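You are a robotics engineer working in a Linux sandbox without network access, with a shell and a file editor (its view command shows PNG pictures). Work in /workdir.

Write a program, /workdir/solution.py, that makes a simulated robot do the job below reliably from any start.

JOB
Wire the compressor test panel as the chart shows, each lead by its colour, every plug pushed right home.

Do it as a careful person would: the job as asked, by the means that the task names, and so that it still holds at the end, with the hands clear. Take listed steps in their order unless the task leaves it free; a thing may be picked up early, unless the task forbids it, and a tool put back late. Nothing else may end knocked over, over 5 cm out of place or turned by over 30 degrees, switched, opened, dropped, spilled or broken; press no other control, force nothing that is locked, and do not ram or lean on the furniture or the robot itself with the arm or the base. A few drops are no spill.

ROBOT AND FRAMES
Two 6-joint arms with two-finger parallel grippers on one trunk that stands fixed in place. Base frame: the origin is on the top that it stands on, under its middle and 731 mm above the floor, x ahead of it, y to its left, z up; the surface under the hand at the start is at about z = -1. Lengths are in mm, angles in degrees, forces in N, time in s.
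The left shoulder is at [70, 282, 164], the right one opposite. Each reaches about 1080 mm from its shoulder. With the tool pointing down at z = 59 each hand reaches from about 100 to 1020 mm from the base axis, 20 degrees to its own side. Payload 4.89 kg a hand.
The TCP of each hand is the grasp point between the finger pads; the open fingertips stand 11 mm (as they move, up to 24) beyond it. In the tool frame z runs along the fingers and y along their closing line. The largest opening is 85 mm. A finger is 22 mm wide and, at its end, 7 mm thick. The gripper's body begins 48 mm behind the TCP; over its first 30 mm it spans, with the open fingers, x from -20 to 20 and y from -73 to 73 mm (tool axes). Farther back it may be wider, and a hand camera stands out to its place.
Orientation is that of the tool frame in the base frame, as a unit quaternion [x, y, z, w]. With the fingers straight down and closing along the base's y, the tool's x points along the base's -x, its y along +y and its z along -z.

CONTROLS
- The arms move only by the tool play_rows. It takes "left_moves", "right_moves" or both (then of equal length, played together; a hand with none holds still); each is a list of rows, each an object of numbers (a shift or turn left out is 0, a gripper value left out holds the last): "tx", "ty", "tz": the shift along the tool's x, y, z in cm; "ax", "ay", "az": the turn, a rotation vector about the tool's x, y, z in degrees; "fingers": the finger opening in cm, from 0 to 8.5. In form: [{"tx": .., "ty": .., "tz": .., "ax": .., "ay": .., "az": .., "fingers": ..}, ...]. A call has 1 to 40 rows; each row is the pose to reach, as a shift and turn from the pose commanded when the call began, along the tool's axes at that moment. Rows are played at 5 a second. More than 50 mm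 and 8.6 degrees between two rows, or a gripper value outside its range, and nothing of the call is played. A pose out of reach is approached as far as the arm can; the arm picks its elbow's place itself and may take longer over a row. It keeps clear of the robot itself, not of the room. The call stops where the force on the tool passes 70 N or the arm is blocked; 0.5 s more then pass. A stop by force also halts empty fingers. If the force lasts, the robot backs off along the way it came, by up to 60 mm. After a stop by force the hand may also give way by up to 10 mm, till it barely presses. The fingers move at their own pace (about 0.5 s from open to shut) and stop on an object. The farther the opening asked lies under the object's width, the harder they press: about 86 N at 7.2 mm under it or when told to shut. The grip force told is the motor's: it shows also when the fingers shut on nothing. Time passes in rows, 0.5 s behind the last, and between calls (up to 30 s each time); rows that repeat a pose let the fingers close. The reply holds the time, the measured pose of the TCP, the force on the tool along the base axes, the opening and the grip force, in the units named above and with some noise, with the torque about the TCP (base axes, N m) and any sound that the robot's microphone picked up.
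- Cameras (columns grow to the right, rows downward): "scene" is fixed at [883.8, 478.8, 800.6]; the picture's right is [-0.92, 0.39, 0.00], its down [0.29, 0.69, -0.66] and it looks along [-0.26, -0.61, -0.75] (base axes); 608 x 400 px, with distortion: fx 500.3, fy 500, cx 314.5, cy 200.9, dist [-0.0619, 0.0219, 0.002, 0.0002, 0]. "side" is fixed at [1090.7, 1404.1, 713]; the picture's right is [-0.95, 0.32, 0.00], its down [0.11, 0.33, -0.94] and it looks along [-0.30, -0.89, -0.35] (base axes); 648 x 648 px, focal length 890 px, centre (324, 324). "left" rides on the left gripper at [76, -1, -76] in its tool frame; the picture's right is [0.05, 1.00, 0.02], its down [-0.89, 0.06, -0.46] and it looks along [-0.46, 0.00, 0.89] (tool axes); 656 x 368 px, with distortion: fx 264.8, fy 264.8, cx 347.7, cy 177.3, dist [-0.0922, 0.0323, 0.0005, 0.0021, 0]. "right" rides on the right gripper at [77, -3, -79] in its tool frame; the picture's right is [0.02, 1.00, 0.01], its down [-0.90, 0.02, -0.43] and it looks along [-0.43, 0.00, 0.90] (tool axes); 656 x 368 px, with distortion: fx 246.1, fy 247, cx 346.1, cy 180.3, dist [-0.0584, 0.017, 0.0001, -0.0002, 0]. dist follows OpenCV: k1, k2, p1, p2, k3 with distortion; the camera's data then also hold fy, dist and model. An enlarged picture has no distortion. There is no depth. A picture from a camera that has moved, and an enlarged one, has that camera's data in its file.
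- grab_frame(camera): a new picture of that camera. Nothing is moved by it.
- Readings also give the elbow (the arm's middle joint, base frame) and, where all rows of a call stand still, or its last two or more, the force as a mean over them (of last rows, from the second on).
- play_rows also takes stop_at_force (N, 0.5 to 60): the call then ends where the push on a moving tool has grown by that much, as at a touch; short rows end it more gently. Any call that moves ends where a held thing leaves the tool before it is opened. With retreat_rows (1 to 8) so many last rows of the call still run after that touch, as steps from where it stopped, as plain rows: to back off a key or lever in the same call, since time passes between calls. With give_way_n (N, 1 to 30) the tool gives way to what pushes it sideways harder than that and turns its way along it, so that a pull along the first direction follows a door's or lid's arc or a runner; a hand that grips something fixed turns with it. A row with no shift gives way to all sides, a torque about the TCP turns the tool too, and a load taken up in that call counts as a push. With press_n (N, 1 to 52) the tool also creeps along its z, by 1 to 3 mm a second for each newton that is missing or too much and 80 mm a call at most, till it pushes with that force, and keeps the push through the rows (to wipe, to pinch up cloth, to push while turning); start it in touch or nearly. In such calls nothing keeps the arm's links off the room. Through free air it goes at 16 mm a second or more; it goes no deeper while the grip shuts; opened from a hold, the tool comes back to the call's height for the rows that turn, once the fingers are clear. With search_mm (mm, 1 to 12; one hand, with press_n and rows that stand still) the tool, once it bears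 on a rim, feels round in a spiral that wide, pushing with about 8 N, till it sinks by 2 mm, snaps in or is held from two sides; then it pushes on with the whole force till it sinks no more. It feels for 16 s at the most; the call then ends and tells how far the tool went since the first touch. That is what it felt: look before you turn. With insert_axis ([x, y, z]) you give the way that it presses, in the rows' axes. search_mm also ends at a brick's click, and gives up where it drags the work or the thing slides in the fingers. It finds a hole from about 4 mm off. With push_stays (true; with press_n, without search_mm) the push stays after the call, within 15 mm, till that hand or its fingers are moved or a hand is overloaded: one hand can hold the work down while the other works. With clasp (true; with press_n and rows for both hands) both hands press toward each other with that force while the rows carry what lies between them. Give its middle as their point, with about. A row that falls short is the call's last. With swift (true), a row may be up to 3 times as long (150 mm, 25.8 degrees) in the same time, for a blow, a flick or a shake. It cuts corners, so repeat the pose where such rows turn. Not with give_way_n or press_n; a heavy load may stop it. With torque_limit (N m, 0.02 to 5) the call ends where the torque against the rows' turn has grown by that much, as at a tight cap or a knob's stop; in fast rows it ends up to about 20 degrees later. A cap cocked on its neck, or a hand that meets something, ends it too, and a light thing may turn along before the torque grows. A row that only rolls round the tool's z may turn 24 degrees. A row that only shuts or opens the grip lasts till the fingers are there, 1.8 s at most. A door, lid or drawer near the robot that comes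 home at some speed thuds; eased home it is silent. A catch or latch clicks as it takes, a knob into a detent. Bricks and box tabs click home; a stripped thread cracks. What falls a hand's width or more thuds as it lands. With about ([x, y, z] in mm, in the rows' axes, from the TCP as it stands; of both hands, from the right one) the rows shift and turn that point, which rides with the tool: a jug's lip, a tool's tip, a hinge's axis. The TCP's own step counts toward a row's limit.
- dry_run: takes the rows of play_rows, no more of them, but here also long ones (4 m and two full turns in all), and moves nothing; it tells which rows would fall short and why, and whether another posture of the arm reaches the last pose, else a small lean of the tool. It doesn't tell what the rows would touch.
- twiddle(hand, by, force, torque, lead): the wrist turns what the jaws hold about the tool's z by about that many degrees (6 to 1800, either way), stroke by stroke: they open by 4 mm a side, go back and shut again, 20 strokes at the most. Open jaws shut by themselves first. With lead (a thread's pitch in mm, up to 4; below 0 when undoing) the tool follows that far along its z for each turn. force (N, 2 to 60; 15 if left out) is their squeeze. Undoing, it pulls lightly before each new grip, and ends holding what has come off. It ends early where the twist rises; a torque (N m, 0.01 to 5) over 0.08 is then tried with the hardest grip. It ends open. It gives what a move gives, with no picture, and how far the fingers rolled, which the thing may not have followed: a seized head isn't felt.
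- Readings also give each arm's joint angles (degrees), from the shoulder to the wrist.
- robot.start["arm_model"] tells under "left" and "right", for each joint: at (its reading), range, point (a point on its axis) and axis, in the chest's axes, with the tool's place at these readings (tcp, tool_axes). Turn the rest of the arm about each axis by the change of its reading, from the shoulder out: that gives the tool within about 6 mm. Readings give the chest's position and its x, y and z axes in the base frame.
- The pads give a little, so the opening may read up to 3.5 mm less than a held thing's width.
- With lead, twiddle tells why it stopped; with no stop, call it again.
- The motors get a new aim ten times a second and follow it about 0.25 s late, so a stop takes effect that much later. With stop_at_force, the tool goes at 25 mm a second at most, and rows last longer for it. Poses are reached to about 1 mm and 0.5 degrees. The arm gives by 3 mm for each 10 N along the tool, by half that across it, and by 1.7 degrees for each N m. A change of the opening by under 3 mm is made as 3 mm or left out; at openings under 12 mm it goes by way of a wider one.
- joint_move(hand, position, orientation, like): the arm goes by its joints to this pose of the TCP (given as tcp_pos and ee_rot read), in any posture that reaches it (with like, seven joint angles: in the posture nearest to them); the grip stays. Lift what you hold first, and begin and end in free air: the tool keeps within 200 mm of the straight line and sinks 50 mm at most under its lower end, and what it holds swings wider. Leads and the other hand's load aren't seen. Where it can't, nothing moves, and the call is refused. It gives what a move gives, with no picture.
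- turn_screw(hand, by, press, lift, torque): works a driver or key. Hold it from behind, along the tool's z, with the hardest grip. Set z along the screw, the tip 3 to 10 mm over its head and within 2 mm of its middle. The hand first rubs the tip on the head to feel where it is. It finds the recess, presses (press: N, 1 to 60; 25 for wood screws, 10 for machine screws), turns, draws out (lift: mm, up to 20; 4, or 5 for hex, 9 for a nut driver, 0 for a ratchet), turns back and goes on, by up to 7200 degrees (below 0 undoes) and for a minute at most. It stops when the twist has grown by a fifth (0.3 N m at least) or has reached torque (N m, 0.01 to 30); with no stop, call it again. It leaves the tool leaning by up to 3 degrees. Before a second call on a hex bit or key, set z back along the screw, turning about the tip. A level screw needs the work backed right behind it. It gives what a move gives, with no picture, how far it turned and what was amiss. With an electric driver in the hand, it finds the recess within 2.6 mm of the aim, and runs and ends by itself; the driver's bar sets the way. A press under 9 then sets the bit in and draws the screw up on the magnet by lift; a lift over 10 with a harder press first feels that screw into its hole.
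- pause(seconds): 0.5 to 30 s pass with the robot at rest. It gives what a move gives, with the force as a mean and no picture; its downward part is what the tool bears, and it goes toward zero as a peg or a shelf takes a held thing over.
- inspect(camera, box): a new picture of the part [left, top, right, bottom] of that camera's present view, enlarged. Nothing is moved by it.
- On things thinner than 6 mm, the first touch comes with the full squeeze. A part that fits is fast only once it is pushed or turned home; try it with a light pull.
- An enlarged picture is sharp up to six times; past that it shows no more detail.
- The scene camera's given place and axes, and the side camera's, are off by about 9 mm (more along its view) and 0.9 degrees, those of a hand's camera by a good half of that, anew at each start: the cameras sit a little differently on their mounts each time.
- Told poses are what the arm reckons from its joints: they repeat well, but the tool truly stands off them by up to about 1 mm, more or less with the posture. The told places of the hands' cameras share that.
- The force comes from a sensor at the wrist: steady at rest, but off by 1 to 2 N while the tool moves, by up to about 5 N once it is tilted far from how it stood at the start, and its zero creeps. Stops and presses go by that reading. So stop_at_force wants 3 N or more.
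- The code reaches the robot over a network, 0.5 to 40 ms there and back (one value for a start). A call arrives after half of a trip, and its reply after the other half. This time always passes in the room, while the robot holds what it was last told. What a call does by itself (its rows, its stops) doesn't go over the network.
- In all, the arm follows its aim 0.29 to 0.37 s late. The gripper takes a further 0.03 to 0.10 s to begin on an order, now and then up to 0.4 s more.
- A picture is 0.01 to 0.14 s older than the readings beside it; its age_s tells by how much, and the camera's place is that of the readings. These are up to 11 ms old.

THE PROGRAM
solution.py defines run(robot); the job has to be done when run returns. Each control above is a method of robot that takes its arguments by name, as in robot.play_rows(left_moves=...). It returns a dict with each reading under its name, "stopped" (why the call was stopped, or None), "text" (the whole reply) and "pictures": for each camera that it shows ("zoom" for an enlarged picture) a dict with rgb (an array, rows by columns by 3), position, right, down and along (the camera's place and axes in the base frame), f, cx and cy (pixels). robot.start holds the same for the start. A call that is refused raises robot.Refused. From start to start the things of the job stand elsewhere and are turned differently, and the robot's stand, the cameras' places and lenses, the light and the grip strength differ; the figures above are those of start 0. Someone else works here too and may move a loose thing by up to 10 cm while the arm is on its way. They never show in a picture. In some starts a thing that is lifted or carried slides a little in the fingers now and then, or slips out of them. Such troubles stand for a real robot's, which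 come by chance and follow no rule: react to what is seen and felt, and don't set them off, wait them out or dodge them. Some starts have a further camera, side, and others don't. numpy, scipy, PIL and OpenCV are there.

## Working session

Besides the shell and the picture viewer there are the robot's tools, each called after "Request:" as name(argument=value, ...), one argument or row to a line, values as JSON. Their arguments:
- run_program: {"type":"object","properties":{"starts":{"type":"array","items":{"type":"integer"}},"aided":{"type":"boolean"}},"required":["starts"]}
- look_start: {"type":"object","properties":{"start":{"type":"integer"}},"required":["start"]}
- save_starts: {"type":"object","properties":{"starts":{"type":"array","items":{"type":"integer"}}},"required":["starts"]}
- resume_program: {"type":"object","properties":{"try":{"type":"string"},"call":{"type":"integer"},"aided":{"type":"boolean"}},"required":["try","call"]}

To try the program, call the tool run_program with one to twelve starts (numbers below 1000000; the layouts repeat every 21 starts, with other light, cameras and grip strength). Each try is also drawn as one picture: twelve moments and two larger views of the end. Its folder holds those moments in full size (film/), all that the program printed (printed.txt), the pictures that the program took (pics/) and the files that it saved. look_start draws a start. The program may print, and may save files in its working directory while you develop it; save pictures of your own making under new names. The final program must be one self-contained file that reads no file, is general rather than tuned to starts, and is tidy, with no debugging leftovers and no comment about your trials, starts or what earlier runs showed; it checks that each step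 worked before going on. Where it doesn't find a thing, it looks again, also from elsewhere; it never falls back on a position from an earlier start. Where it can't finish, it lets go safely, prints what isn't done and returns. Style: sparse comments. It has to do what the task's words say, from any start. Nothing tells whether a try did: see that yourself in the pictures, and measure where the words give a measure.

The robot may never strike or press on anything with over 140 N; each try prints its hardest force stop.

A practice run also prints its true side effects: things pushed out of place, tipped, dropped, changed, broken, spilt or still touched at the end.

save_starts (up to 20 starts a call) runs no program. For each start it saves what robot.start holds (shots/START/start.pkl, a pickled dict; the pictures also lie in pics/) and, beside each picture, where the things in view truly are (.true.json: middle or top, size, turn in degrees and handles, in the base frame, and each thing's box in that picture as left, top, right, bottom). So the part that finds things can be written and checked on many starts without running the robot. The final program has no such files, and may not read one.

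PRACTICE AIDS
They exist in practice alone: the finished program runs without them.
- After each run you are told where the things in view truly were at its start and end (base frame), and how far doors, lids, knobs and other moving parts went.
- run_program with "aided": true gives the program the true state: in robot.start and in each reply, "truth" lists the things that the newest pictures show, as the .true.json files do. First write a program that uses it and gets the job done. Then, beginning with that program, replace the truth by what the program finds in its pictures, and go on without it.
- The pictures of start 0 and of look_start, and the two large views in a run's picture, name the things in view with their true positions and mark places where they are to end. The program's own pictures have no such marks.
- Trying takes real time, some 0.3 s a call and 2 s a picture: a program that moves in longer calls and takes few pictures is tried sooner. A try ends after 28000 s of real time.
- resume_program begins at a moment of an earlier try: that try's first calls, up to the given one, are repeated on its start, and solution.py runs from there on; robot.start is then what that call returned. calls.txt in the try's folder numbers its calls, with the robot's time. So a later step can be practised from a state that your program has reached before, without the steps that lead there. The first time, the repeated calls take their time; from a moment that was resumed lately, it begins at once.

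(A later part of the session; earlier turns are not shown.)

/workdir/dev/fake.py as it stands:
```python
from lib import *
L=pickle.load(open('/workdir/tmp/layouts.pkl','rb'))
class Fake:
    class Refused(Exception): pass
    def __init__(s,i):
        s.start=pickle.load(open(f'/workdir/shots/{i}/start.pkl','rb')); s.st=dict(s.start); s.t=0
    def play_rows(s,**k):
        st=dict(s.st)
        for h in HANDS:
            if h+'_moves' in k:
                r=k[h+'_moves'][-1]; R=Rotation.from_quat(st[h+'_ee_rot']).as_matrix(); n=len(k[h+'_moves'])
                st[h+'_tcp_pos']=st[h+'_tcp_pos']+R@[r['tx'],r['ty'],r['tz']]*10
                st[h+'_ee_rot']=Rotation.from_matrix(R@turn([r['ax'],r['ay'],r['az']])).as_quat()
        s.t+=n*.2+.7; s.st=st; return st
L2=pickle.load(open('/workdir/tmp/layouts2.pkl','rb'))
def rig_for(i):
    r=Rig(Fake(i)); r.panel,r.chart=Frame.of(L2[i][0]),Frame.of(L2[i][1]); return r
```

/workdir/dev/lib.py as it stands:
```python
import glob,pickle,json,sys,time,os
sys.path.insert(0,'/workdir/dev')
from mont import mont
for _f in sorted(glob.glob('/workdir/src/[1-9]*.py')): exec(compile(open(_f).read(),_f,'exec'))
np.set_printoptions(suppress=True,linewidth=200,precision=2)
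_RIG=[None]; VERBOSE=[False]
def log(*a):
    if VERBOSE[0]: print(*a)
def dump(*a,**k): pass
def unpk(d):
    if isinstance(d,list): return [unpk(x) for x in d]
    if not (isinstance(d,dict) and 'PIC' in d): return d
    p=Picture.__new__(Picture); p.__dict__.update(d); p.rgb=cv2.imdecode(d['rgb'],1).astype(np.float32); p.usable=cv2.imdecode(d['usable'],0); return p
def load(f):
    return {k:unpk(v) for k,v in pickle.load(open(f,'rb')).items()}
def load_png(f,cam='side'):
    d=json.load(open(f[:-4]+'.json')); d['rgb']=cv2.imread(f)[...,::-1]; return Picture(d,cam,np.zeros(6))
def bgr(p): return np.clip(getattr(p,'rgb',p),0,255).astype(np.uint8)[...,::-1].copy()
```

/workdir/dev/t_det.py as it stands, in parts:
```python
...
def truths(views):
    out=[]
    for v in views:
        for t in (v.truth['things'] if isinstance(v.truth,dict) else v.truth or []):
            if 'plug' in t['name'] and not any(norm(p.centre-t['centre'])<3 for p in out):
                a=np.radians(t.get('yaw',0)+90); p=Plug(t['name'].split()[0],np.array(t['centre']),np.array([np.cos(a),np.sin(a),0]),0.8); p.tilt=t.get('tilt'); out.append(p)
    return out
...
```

View /workdir/tmp/m.png

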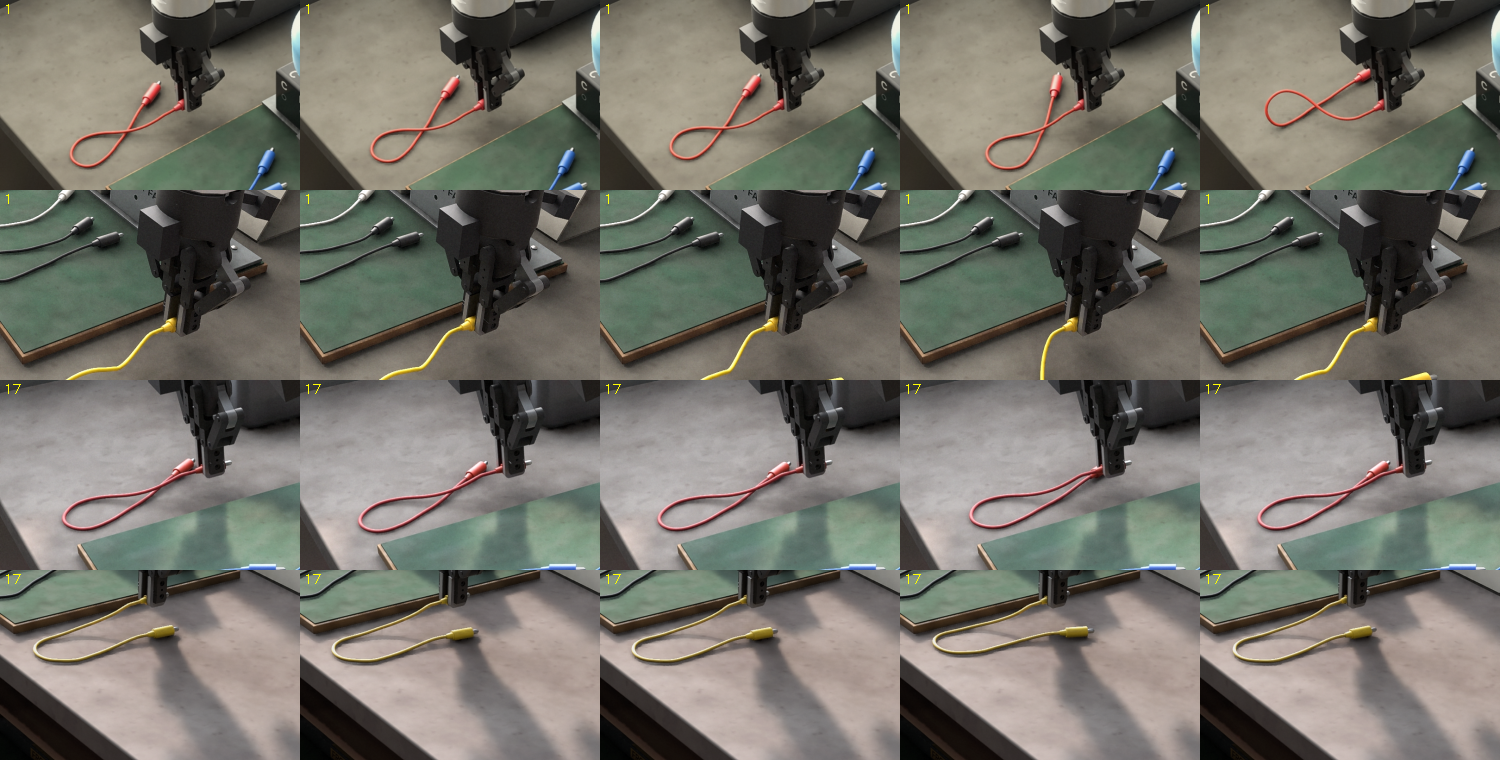

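```bash
cd /workdir
cd dev && python - <<'E'
from fake import *
import collections
out={}
for i in list(range(20))+list(range(21,41)):
    T={}
    for f in glob.glob(f'/workdir/shots/{i}/pics/*.true.json'):
        t=json.load(open(f)); t=t['things'] if isinstance(t,dict) else t
        for q in t: T[q['name']]=q
    out[i]=T
print(out[0].get('wiring chart'), out[0].get('compressor test panel'))
for k in (0,4,11,12,13,14,15,19):
    print(k,[(np.round(out[i][n]['centre'][:2]).tolist(),out[i][n].get('yaw')) if n in out[i] else None for n in ('wiring chart','compressor test panel') for i in (k,k+21)])
pickle.dump(out,open('/workdir/tmp/truths.pkl','wb'))
E
```

```text
None None
0 [None, None, None, ([441.0, -12.0], 93.0)]
4 [None, None, ([425.0, -53.0], 95.0), ([425.0, -53.0], 95.0)]
11 [None, None, ([392.0, -110.0], 91.0), None]
12 [([215.0, -94.0], 78.0), None, None, ([407.0, -173.0], 84.0)]
13 [None, None, ([385.0, -146.0], 83.0), ([385.0, -146.0], 83.0)]
14 [None, None, None, ([436.0, 39.0], 86.0)]
15 [None, None, ([398.0, -175.0], 81.0), ([398.0, -175.0], 81.0)]
19 [None, None, ([429.0, -104.0], 88.0), None]
```

```bash
cd /workdir && cat build.sh && wc -l src/* dev/*.py && ls runs
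```

```text
#!/bin/bash
# build.sh dev [extra files] | final
cd /workdir
if [ "$1" = final ]; then cat src/[1-9]*.py | grep -v '#D$' > solution.py
else shift; cat src/[1-9]*.py src/05_debug.txt "$@" > solution.py; fi
python -c "import ast;ast.parse(open('solution.py').read())" && wc -l solution.py
    17 src/05_debug.txt
   132 src/10_core.py
   188 src/20_marks.py
   109 src/30_arm.py
   222 src/40_rig.py
   288 src/50_plugs.py
   166 src/60_setup.py
   146 src/70_work.py
   472 src/80_job.py
    54 dev/base0.py
    30 dev/chart0.py
    12 dev/e1.py
     4 dev/edit.py
    17 dev/fake.py
    18 dev/lib.py
    35 dev/main_aided.py
    49 dev/main_hoist.py
    14 dev/main_outline.py
     9 dev/main_survey.py
    20 dev/main_touch.py
    16 dev/mont.py
    16 dev/ortho.py
    15 dev/reach.py
    14 dev/show.py
    46 dev/survey.py
    18 dev/t_board.py
    26 dev/t_col.py
    12 dev/t_col2.py
    23 dev/t_det.py
    26 dev/t_dims.py
    13 dev/t_h.py
    14 dev/t_held.py
    22 dev/t_motion.py
    21 dev/t_plan.py
    13 dev/t_plugs.py
    14 dev/t_reach.py
    38 dev/words0.py
  2349 total
002_start0
003_start0
004_start0
005_start0
007_start12
008_start12
009_start12
010_start12
010_start13
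010_start14
010_start15
010_start18
010_start8
011_start0
012_start0
012_start13
012_start3
013_start0
013_start13
013_start3
014_start0
014_start12
014_start15
015_start0
015_start3
015_start7
016_start1
016_start17
016_start4
```

```bash
cd /workdir && cat src/05_debug.txt src/10_core.py src/30_arm.py src/40_rig.py
```

```text
import pickle, time
_T0 = time.time(); _RIG = [None]; _N = [0]
np.set_printoptions(suppress=True, precision=2, linewidth=200)
def log(*a):
    with open('log.txt', 'a') as f:
        print(_RIG[0] and _RIG[0].state['time'], round(time.time() - _T0), *[round(float(x), 2) if isinstance(x, (float, np.floating)) else x for x in a], file=f)
def _pk(p):
    if isinstance(p, Picture):
        return dict({k: v for k, v in vars(p).items() if k in ('camera', 'fix', 'told_eye', 'told_axes', 'focal', 'centre', 'dist', 'size', 'truth', 'tool')}, PIC=1, rgb=cv2.imencode('.png', p.rgb.astype(np.uint8), [cv2.IMWRITE_PNG_COMPRESSION, 1])[1], usable=cv2.imencode('.png', p.usable)[1])
    if isinstance(p, (list, tuple)): return [_pk(x) for x in p]
    if isinstance(p, Plug): return dict(vars(p))
    return p
def dump(name, **k):
    _N[0] += 1; r = _RIG[0]
    k = {a: _pk(b) for a, b in k.items()}
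    k.setdefault('panel', r.panel.vector()); k.setdefault('chart', r.chart.vector()); k['aim'] = dict(r.aim); k['time'] = r.state['time']; k['measured'] = {h: r.measured(h) for h in HANDS}
    pickle.dump(k, open('d%03d_%s.pkl' % (_N[0], name), 'wb'))
"""Wire the compressor test panel as its chart shows.

One hand holds the loose panel down while the other pushes each plug home.
Lengths are in mm and angles in degrees. Drawings of the panel and the plugs
are in their own units; the scale is measured.
"""
import itertools
from collections import Counter, namedtuple

import cv2
import numpy as np
from scipy.optimize import least_squares, linear_sum_assignment
from scipy.spatial.transform import Rotation

HANDS = ("left", "right")
OTHER = {"left": "right", "right": "left"}
SIDE = {"left": 1, "right": -1}
COLOURS = ("black", "red", "yellow", "blue", "white")
UP = np.array([0.0, 0.0, 1.0])
DOWN = np.diag([-1.0, 1.0, -1.0])
FINGERTIP = 24.0


class Failed(Exception):
    pass


# ---------------------------------------------------------------- geometry

def rot(axis, angle):
    return Rotation.from_euler(axis, angle, degrees=True).as_matrix()


def turn(vector):
    matrices = Rotation.from_rotvec(np.reshape(vector, (-1, 3)), degrees=True).as_matrix()
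    return matrices.reshape(*np.shape(vector), 3)


def rotvec(matrix):
    return Rotation.from_matrix(matrix).as_rotvec(degrees=True)


def norm(v):
    return np.linalg.norm(v, axis=-1)


def unit(v):
    return v / np.maximum(norm(v), 1e-9)[..., None]


def wrap(angle):
    return (angle + 180) % 360 - 180


def blur(image, sigma):
    return cv2.GaussianBlur(image, (0, 0), sigma)


class Frame:
    """Place, heading and scale of a thing that stands level."""

    def __init__(self, origin, yaw, scale=1.0):
        self.origin = np.array(origin, float)
        self.yaw, self.scale = float(yaw), float(scale)
        c, s = np.cos(np.radians(yaw)), np.sin(np.radians(yaw))
        self.axes = np.array([[c, -s, 0], [s, c, 0], [0, 0, 1]])

    def at(self, mm):
        return self.origin + np.asarray(mm, float) @ self.axes.T

    def drawn(self, units):
        return self.at(np.asarray(units, float) * self.scale)

    def local(self, points):
        return (points - self.origin) @ self.axes

    def vector(self):
        return np.r_[self.origin, self.yaw, self.scale]

    @staticmethod
    def of(vector):
        return Frame(vector[:3], vector[3], vector[4])


class Picture:
    """A picture and its camera; fix is the mount's error, refined in place."""

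    def __init__(self, data, camera, fix):
        self.camera, self.fix = camera, fix
        self.rgb = np.asarray(data["rgb"]).astype(np.float32)
        self.told_eye = np.array(data["position"], float)
        axes = np.stack([data["right"], data["down"], data["along"]], 1)
        self.told_axes = Rotation.from_matrix(axes).as_matrix()
        self.focal = np.array([data["f"], data.get("fy", data["f"])])
        self.centre = np.array([data["cx"], data["cy"]])
        self.dist = data.get("dist")
        self.size = np.array(self.rgb.shape[1::-1])
        self.usable = np.ones(self.rgb.shape[:2], np.uint8)

    def pose(self, fix=None):
        fix = self.fix if fix is None else fix
        return (self.told_eye + self.told_axes @ fix[:3],
                self.told_axes @ cv2.Rodrigues(np.radians(fix[3:]))[0])

    def lens(self, q):
        depth = np.maximum(q[..., 2], 1.0)
        x, y = q[..., 0] / depth, q[..., 1] / depth
        if self.dist is not None:
            k1, k2, p1, p2 = (float(k) for k in self.dist[:4])
            x, y = np.clip(x, -3, 3), np.clip(y, -3, 3)
            r = x * x + y * y
            gain = 1 + k1 * r + k2 * r * r
            x, y = (x * gain + 2 * p1 * x * y + p2 * (r + 2 * x * x),
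                    y * gain + 2 * p2 * x * y + p1 * (r + 2 * y * y))
        return np.stack([x, y], -1) * self.focal + self.centre

    def project(self, points, fix=None):
        eye, axes = self.pose(fix)
        return self.lens((points - eye) @ axes)

    def sample(self, points, image=None):
        """Values at a grid of points, and where they are in view."""
        where = self.project(points).astype(np.float32)
        values = cv2.remap(self.rgb if image is None else image, where, None,
                           cv2.INTER_LINEAR, borderMode=cv2.BORDER_REPLICATE)
        return values, cv2.remap(self.usable, where, None, cv2.INTER_NEAREST) > 0


def grid(centre, across, down, columns, rows):
    u = np.arange(columns) - (columns - 1) / 2
    v = np.arange(rows) - (rows - 1) / 2
    return centre + u[None, :, None] * across + v[:, None, None] * down


# ------------------------------------------------------------ arm geometry
# A pose is (x, y, z, yaw, lean about base x, lean about base y).

FINGER_BALLS = np.array([(0, side * y, z, radius) for side in (-1, 1) for y, z, radius in
                         ((7, 12, 15), (9, -8, 16), (20, -30, 21), (43, -62, 24), (12, -70, 30))], float)
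HAND_BALLS = np.array([(85, 0, -103, 25), (52, 0, -118, 15), (-42, 0, -103, 26), (0, 0, -120, 43),
                       (0, 0, -155, 43), (0, 0, -190, 43), (0, 0, -228, 45), (0, 0, -262, 45),
                       *FINGER_BALLS])


def tool_axes(poses):
    zero = np.zeros_like(poses[..., 0])
    lean = turn(np.stack([poses[..., 4], poses[..., 5], zero], -1))
    return lean @ turn(np.stack([zero, zero, poses[..., 3]], -1)) @ DOWN


def pose_of(position, axes):
    pivot = np.cross(-UP, axes[..., 2])
    lean = unit(pivot) * np.degrees(np.arctan2(norm(pivot), -axes[..., 2, 2]))[..., None]
    spin = turn(-lean) @ axes @ DOWN
    yaw = np.degrees(np.arctan2(spin[..., 1, :1], spin[..., 0, :1]))
    return np.concatenate([position, yaw, lean[..., :2]], -1)


class Arm:
    """Where the links are for given tool poses, elbow up and wrist forward."""

    def __init__(self, hand, start):
        model = start["arm_model"][hand]
        points = np.array(model["point"], float)
        self.side = SIDE[hand]
        inward = -self.side * np.array(model["axis"][1])
        offsets = (points - points[0]) @ inward
        flat = points - offsets[:, None] * inward
        self.base = points[0] + start["chest position"]
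        self.shoulder_in, self.forearm_in, self.wrist_in = offsets[[1, 3, 5]]
        self.upper, self.fore = norm(flat[3] - flat[1]), norm(flat[4] - flat[3])
        self.link, self.tool = np.abs(np.array(model["axis"][5:7]) @ (model["tcp"] - points[5]))

    def posture(self, poses):
        """Ball centres and radii, whether each pose is in reach, and the wrist's roll."""
        axes = tool_axes(poses)
        pointing = axes[:, :, 2]
        wrist = poses[:, :3] - self.tool * pointing
        out = wrist - self.base
        radius = np.maximum(norm(out[:, :2]), self.wrist_in + 1)
        heading = np.arctan2(out[:, 1], out[:, 0]) + self.side * np.arcsin(self.wrist_in / radius)
        ahead = np.stack([np.cos(heading), np.sin(heading), 0 * heading], 1)
        leftward = np.cross(UP, ahead)
        inward = -self.side * leftward
        hinge = np.cross(pointing, leftward)
        second = wrist - self.link * unit(hinge)
        first = second - (self.wrist_in - self.forearm_in) * inward
        run, rise = np.sum((first - self.base) * ahead, 1), first[:, 2] - self.base[2]
        span = np.hypot(run, rise)
        bend = (self.upper ** 2 + span ** 2 - self.fore ** 2) / (2 * self.upper * span)
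        raised = np.arctan2(rise, run) + np.arccos(np.clip(bend, -1, 1))
        upper = self.upper * (np.cos(raised)[:, None] * ahead + np.sin(raised)[:, None] * UP)
        shoulder = self.base + self.shoulder_in * inward
        elbow = self.base + upper + self.forearm_in * inward
        top, rim = shoulder + upper, 24 * inward
        links = [(shoulder, shoulder + 0.3 * upper, 6, 61, 61), (shoulder + 0.38 * upper, top, 8, 57, 57),
                 (shoulder - 1.7 * rim, top - 1.7 * rim, 10, 62, 62), (self.base + 0 * rim, shoulder + 0.6 * rim, 3, 62, 62),
                 (top - 3 * rim, top + 0.6 * rim, 3, 68, 68), (elbow - rim, first - 1.2 * rim, 10, 66, 48),
                 (elbow + rim, first + rim, 10, 62, 46), (first + 2.5 * rim, second, 3, 46, 46),
                 (second - 28 * unit(hinge), wrist, 4, 48, 46), (wrist - 28 * pointing, wrist, 1, 48, 48)]
        balls = [a[:, None] + np.linspace(0, 1, n)[:, None] * (b - a)[:, None] for a, b, n, *_ in links]
        balls.append(poses[:, None, :3] + np.einsum("nij,kj->nki", axes, HAND_BALLS[:, :3]))
        radii = np.concatenate([np.linspace(a, b, n) for *_, n, a, b in links] + [HAND_BALLS[:, 3]])
        sideways = axes[:, :, 1]
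        roll = np.degrees(np.arctan2(-np.sum(sideways * hinge, 1), np.sum(sideways * leftward, 1)))
        reachable = ((span > 170) & (span < self.upper + self.fore - 22) & (norm(hinge) > 0.5)
                     & (radius > self.wrist_in + 90) & (raised < np.radians(140)))
        return np.concatenate(balls, 1), radii, reachable, roll


def finger_outline(opening):
    """Points on the fingers and their links, in the tool's frame."""
    heights, points = (0, 6, 12, 40, 47, 92), []
    for height in np.linspace(0, 92, 20):
        half = opening / 2 + np.interp(height, heights, (7, 7, 14, 14, 29, 55))
        for y in np.linspace(-half, half, 7):
            x = 11 if height < 40 else 17.5 if height > 62 and abs(y) < 26 else 13.5
            points += [(x, y, FINGERTIP - height), (-x, y, FINGERTIP - height)]
    return np.array(points)


def finger_soles(opening):
    """Points on the sides of the fingers that meet things on the way down, tips first."""
    profile = ((0.5, 0), (2.7, 0), (4.9, 0), (7, 0), (9.5, 8), (12, 10), (14, 12),
               (4, 25), (14, 25), (4, 40), (14, 40), (21, 44), (29, 47))
    return np.array([(x, side * (opening / 2 + y), FINGERTIP - height) for y, height in profile
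                     for x in np.linspace(-11, 11, 7) for side in (-1, 1)])


def box_distance(points, low, high):
    return norm(np.maximum(np.maximum(np.subtract(low, points), points - np.array(high)), 0))


def panel_distance(points, panel):
    return panel.scale * box_distance(panel.local(points) / panel.scale, (-62, -164, -60), (0, 164, PANEL_TOP))


def chart_distance(points, chart):
    sheet = chart.local(points) @ np.stack([CHART_DOWN, ACROSS, np.cross(CHART_DOWN, ACROSS)], 1)
    size = np.array([CHART_LENGTH, CHART_HALF, 0]) * chart.scale
    return box_distance(sheet, (0, -size[1], -4), size)


# ----------------------------------------------------------------- motion

def stepped(start, waypoints, stride=45.0, spin=7.5):
    """Poses, or pairs of them, from start through the waypoints, no more than a row apart."""
    poses = []
    for a, b in zip([start, *waypoints], waypoints):
        size = max(norm((b - a)[..., :3]).max() / stride, norm((b - a)[..., 3:]).max() / spin)
        for count in itertools.count(max(1, int(np.ceil(size)))):
            leg = np.linspace(a, b, count + 1)
            axes = tool_axes(leg)
            if np.sum(axes[1:] * axes[:-1], (-1, -2)).min() > 1 + 2 * np.cos(np.radians(8.3)):
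                break
        poses.append(leg[1:])
    return np.concatenate(poses)


def padded(poses, total):
    return np.asarray(poses)[np.minimum(np.arange(total), len(poses) - 1)]


def crowding(gap, least):
    return np.where(gap > least, np.maximum(40 - gap, 0) ** 2 / 10, np.inf)


class Rig:
    """The robot, its cameras and the things that its arms must keep off."""

    def __init__(self, robot):
        self.robot, self.state = robot, robot.start
        self.arms = {hand: Arm(hand, robot.start) for hand in HANDS}
        self.fix = {camera: np.zeros(6) for camera in robot.start["pictures"]}
        self.first = {camera: Picture(data, camera, self.fix[camera])
                      for camera, data in robot.start["pictures"].items()}
        self.fixed_cameras = [camera for camera in self.first if camera not in HANDS]
        self.aim = {hand: self.measured(hand) for hand in HANDS}
        self.mount = {}
        for hand in HANDS:
            axes, picture = tool_axes(self.aim[hand]), self.first[hand]
            self.mount[hand] = ((picture.told_eye - self.aim[hand][:3]) @ axes, axes.T @ picture.told_axes)
        self.panel = self.chart = None
        self.sounds = []
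        _RIG[0] = self  #D

    def unwound(self, hand, poses):
        """The poses with their yaw counted the way the wrist can turn."""
        result = np.array(poses, float).reshape(-1, 6)
        roll = self.arms[hand].posture(result)[3]
        result[:, 3] = roll + wrap(result[:, 3] - roll)
        return result.reshape(np.shape(poses))

    def measured(self, hand):
        axes = Rotation.from_quat(self.state[hand + "_ee_rot"]).as_matrix()
        return self.unwound(hand, pose_of(self.state[hand + "_tcp_pos"], axes))

    def force(self, hand):
        return np.array(self.state[hand + "_ft_force"], float)

    def opening(self, hand):
        return self.state[hand + "_gripper_width"]

    def room(self, hand, poses):
        """Clearance of the arm from chart, panel and table; below 0 out of reach."""
        balls, radii, reachable, roll = self.arms[hand].posture(np.atleast_2d(poses))
        gap = chart_distance(balls, self.chart) - radii
        height = balls[..., 2] - self.panel.drawn(UP * PANEL_FOOT)[2]
        near = 4 * (np.minimum(panel_distance(balls, self.panel), height) - radii)
        near[:, -len(FINGER_BALLS):] = np.inf
        return np.where(reachable & (np.abs(roll) < 170), np.minimum(gap, near).min(1), -500.0)

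    def apart(self, hand, poses, other_poses):
        """Clearance between the arms, pose by pose."""
        a, ra = self.arms[hand].posture(np.atleast_2d(poses))[:2]
        b, rb = self.arms[OTHER[hand]].posture(np.atleast_2d(other_poses))[:2]
        squared = (np.sum(a * a, 2)[:, :, None] + np.sum(b * b, 2)[:, None]
                   - 2 * a @ b.transpose(0, 2, 1))
        return (np.sqrt(np.maximum(squared, 0)) - ra[:, None] - rb).min((1, 2))

    def choose(self, hand, poses, costs, others=(), least=6.0, least_apart=12.0):
        """Index and cost of the cheapest pose that leaves room, or (None, inf)."""
        poses = np.array(poses)
        costs = costs + crowding(self.room(hand, poses), least)
        best = (None, np.inf)
        for batch in np.array_split(np.argsort(costs), len(poses) // 80 + 1):
            if costs[batch[0]] >= best[1]:
                break
            total = costs[batch] + sum(crowding(self.apart(hand, poses[batch], other), least_apart)
                                       for other in others)
            if total.min() < best[1]:
                best = (batch[total.argmin()], total.min())
        return best

    def play(self, rows, fingers=None, **options):
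        """Play one pose a row for each hand; returns why it stopped, or None."""
        count = max(len(poses) for poses in rows.values())
        rows = {hand: padded(poses, count) for hand, poses in rows.items()}
        swing = max(norm(poses[:, 3:] - self.aim[hand][3:]).max() for hand, poses in rows.items())
        chunk = 40 if swing < 150 else 20
        for first in range(0, count, chunk):
            moves = {}
            for hand, poses in rows.items():
                part, axes = poses[first:first + chunk], tool_axes(self.aim[hand])
                values = np.c_[(part[:, :3] - self.aim[hand][:3]) @ axes / 10,
                               rotvec(axes.T @ tool_axes(part))]
                if hand in (fingers or {}):
                    values = np.c_[values, np.broadcast_to(fingers[hand], count)[first:first + chunk] / 10]
                moves[hand + "_moves"] = [dict(zip(("tx", "ty", "tz", "ax", "ay", "az", "fingers"), row))
                                          for row in values.round(4).tolist()]
            self.state = self.robot.play_rows(**moves, **options)
            self.sounds += [line for line in self.state["text"].splitlines() if line.startswith("heard")]
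            stopped = self.state["stopped"]
            odd = [l for l in self.state["text"].splitlines() if not l.startswith(('time', 'left_', 'right_', 'chest', 'left joints', 'right joints', 'truth', 'stops so far'))]  #D
            if odd: log('  ::', *[l[:260] for l in odd])  #D
            for hand, poses in rows.items():
                self.track(hand, poses[first:first + chunk][-1], stopped or "press_n" in options)
            if stopped:
                return stopped
        return None

    def track(self, hand, asked, cut_short):
        measured = self.measured(hand)
        off = measured - asked
        strayed = norm(self.force(hand)) < 3.5 and (norm(off[:3]) > 1.5 or norm(off[3:]) > 0.9)
        self.aim[hand] = measured if cut_short or strayed else asked

    def settle(self, hand):
        """Count further moves from where the hand has come to rest in free air."""
        self.aim[hand] = self.measured(hand)

    def move(self, hand, *waypoints, fingers=None, stride=45.0, rest=0, **options):
        """Move one hand straight through the waypoints."""
        poses = stepped(self.aim[hand], self.unwound(hand, waypoints), stride)
        return self.play({hand: padded(poses, len(poses) + rest)},
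                         None if fingers is None else {hand: fingers}, **options)

    def clearances(self, pairs):
        left, right = pairs[:, 0], pairs[:, 1]
        return np.min([self.room("left", left), self.room("right", right), self.apart("left", left, right)], 1)

    def find_way(self, start, goal, freedom):
        """Pairs of poses that lead both arms from start to goal, searched from both ends."""
        needed = np.minimum([15, 15, 20], self.clearances(np.array([start, goal])) - 3)

        def free(a, b):
            return np.all(self.clearances(stepped(a, [b], 30)) >= needed)

        if free(start, goal):
            return [goal]
        trees, random = ([[start]], [[goal]]), np.random.default_rng(0)
        for attempt in range(900):
            own, others = trees[attempt % 2], trees[1 - attempt % 2]
            path = own[int(len(own) * random.random() ** 3)]
            step = random.normal(size=(2, 6)) * [60, 60, 50, 25, 12, 12] * freedom * min(0.5 + attempt / 100, 1.3)
            via = path[-1] + step + (others[0][0] - path[-1]) * random.random((2, 6)) ** 2
            via[:, 2] = np.maximum(via[:, 2], np.minimum(start[:, 2], goal[:, 2]) + 20 * freedom[:, 0])
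            via = np.where(random.random((2, 1)) < 0.25, path[-1], via)
            if free(path[-1], via):
                own.append(path + [via])
                nearest = min(others, key=lambda other: norm(other[-1] - via).sum())
                for other in (others[0], nearest):
                    if free(via, other[-1]):
                        return (own[-1] + other[::-1])[::-1 if attempt % 2 else 1][1:]
        raise Failed("no free way for the arms")

    def travel(self, ways, fingers=None, rest=1, carrying=None):
        """Move the hands through free air, from waypoint to waypoint together."""
        count = max(len(way) for way in ways.values())
        goals = np.stack([padded(self.unwound(hand, ways.get(hand, [self.aim[hand]])), count)
                          for hand in HANDS], 1)
        freedom = np.array([[0.3 if hand == carrying else 1.0] for hand in HANDS])
        way = [np.array([self.aim[hand] for hand in HANDS])]
        for goal in goals:
            way += self.find_way(way[-1], goal, freedom)
        rows = stepped(way[0], way[1:])
        if len(way) > count + 1 or self.clearances(rows).min() < 3: log('  way', len(way) - 1 - count, len(rows), self.clearances(rows))  #D
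        return self.play(dict(zip(HANDS, padded(rows, len(rows) + rest).swapaxes(0, 1))), fingers)

    def camera_poses(self, hand, eyes, targets, yaws):
        """Tool poses that put the hand's camera at eyes, with targets seen above the fingers."""
        offset, mount = self.mount[hand]
        level = turn(np.outer(yaws, UP)) @ DOWN
        sight, wanted = level @ mount @ unit(np.array([0, -0.15, 1.0])), unit(targets - eyes)
        angles = np.degrees(np.arccos(np.clip(np.sum(sight * wanted, 1), -1, 1)))
        axes = turn(unit(np.cross(sight, wanted)) * angles[:, None]) @ level
        return pose_of(eyes - axes @ offset, axes)

    def shoot(self, camera, points=None):
        """A new picture, enlarged to the points if they are given and in view."""
        box = None if points is None else self.box_round(camera, np.array(points))
        reply = self.robot.inspect(camera=camera, box=box) if box else self.robot.grab_frame(camera=camera)
        picture = Picture(reply["pictures"]["zoom" if box else camera], camera, self.fix[camera])
        picture.truth = reply.get('truth')  #D
        if camera in HANDS:
            self.mask_fingers(picture)
        return picture

    def box_round(self, camera, points):
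        lens = self.first[camera]
        eye, axes = lens.told_eye, lens.told_axes
        if camera in HANDS:
            pose = self.measured(camera)
            offset, mount = self.mount[camera]
            axes = tool_axes(pose) @ mount
            eye = pose[:3] + tool_axes(pose) @ offset + axes @ self.fix[camera][:3]
        pixels = np.clip(lens.lens((points - eye) @ axes), 0, lens.size)
        low, high = pixels.min(0), pixels.max(0)
        if np.any(high - low < 4):
            return None
        half = lens.size * np.clip(np.max((high - low) / lens.size), 1 / 6, 1) / 2
        middle = np.clip((low + high) / 2, half, lens.size - half)
        return [int(v) for v in (*(middle - half), *(middle + half))]

    def mask_fingers(self, picture):
        pose, inner = self.measured(picture.camera), self.opening(picture.camera) / 2 - 4
        tip = FINGERTIP + 4 - 13 * (self.opening(picture.camera) / 85) ** 3
        for side in (-1, 1):
            for outline in ([(inner, tip), (inner + 24, tip), (inner + 24, -20), (inner, -20)],
                            [(inner - 5, -8), (inner + 30, -8), (85, -50), (0, -50)]):
                corners = np.array([(x, side * y, z) for x in (-17, 17) for y, z in outline])
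                pixels = picture.project(pose[:3] + corners @ tool_axes(pose).T)
                cv2.fillConvexPoly(picture.usable, cv2.convexHull(pixels.astype(np.int32)), 0)
```

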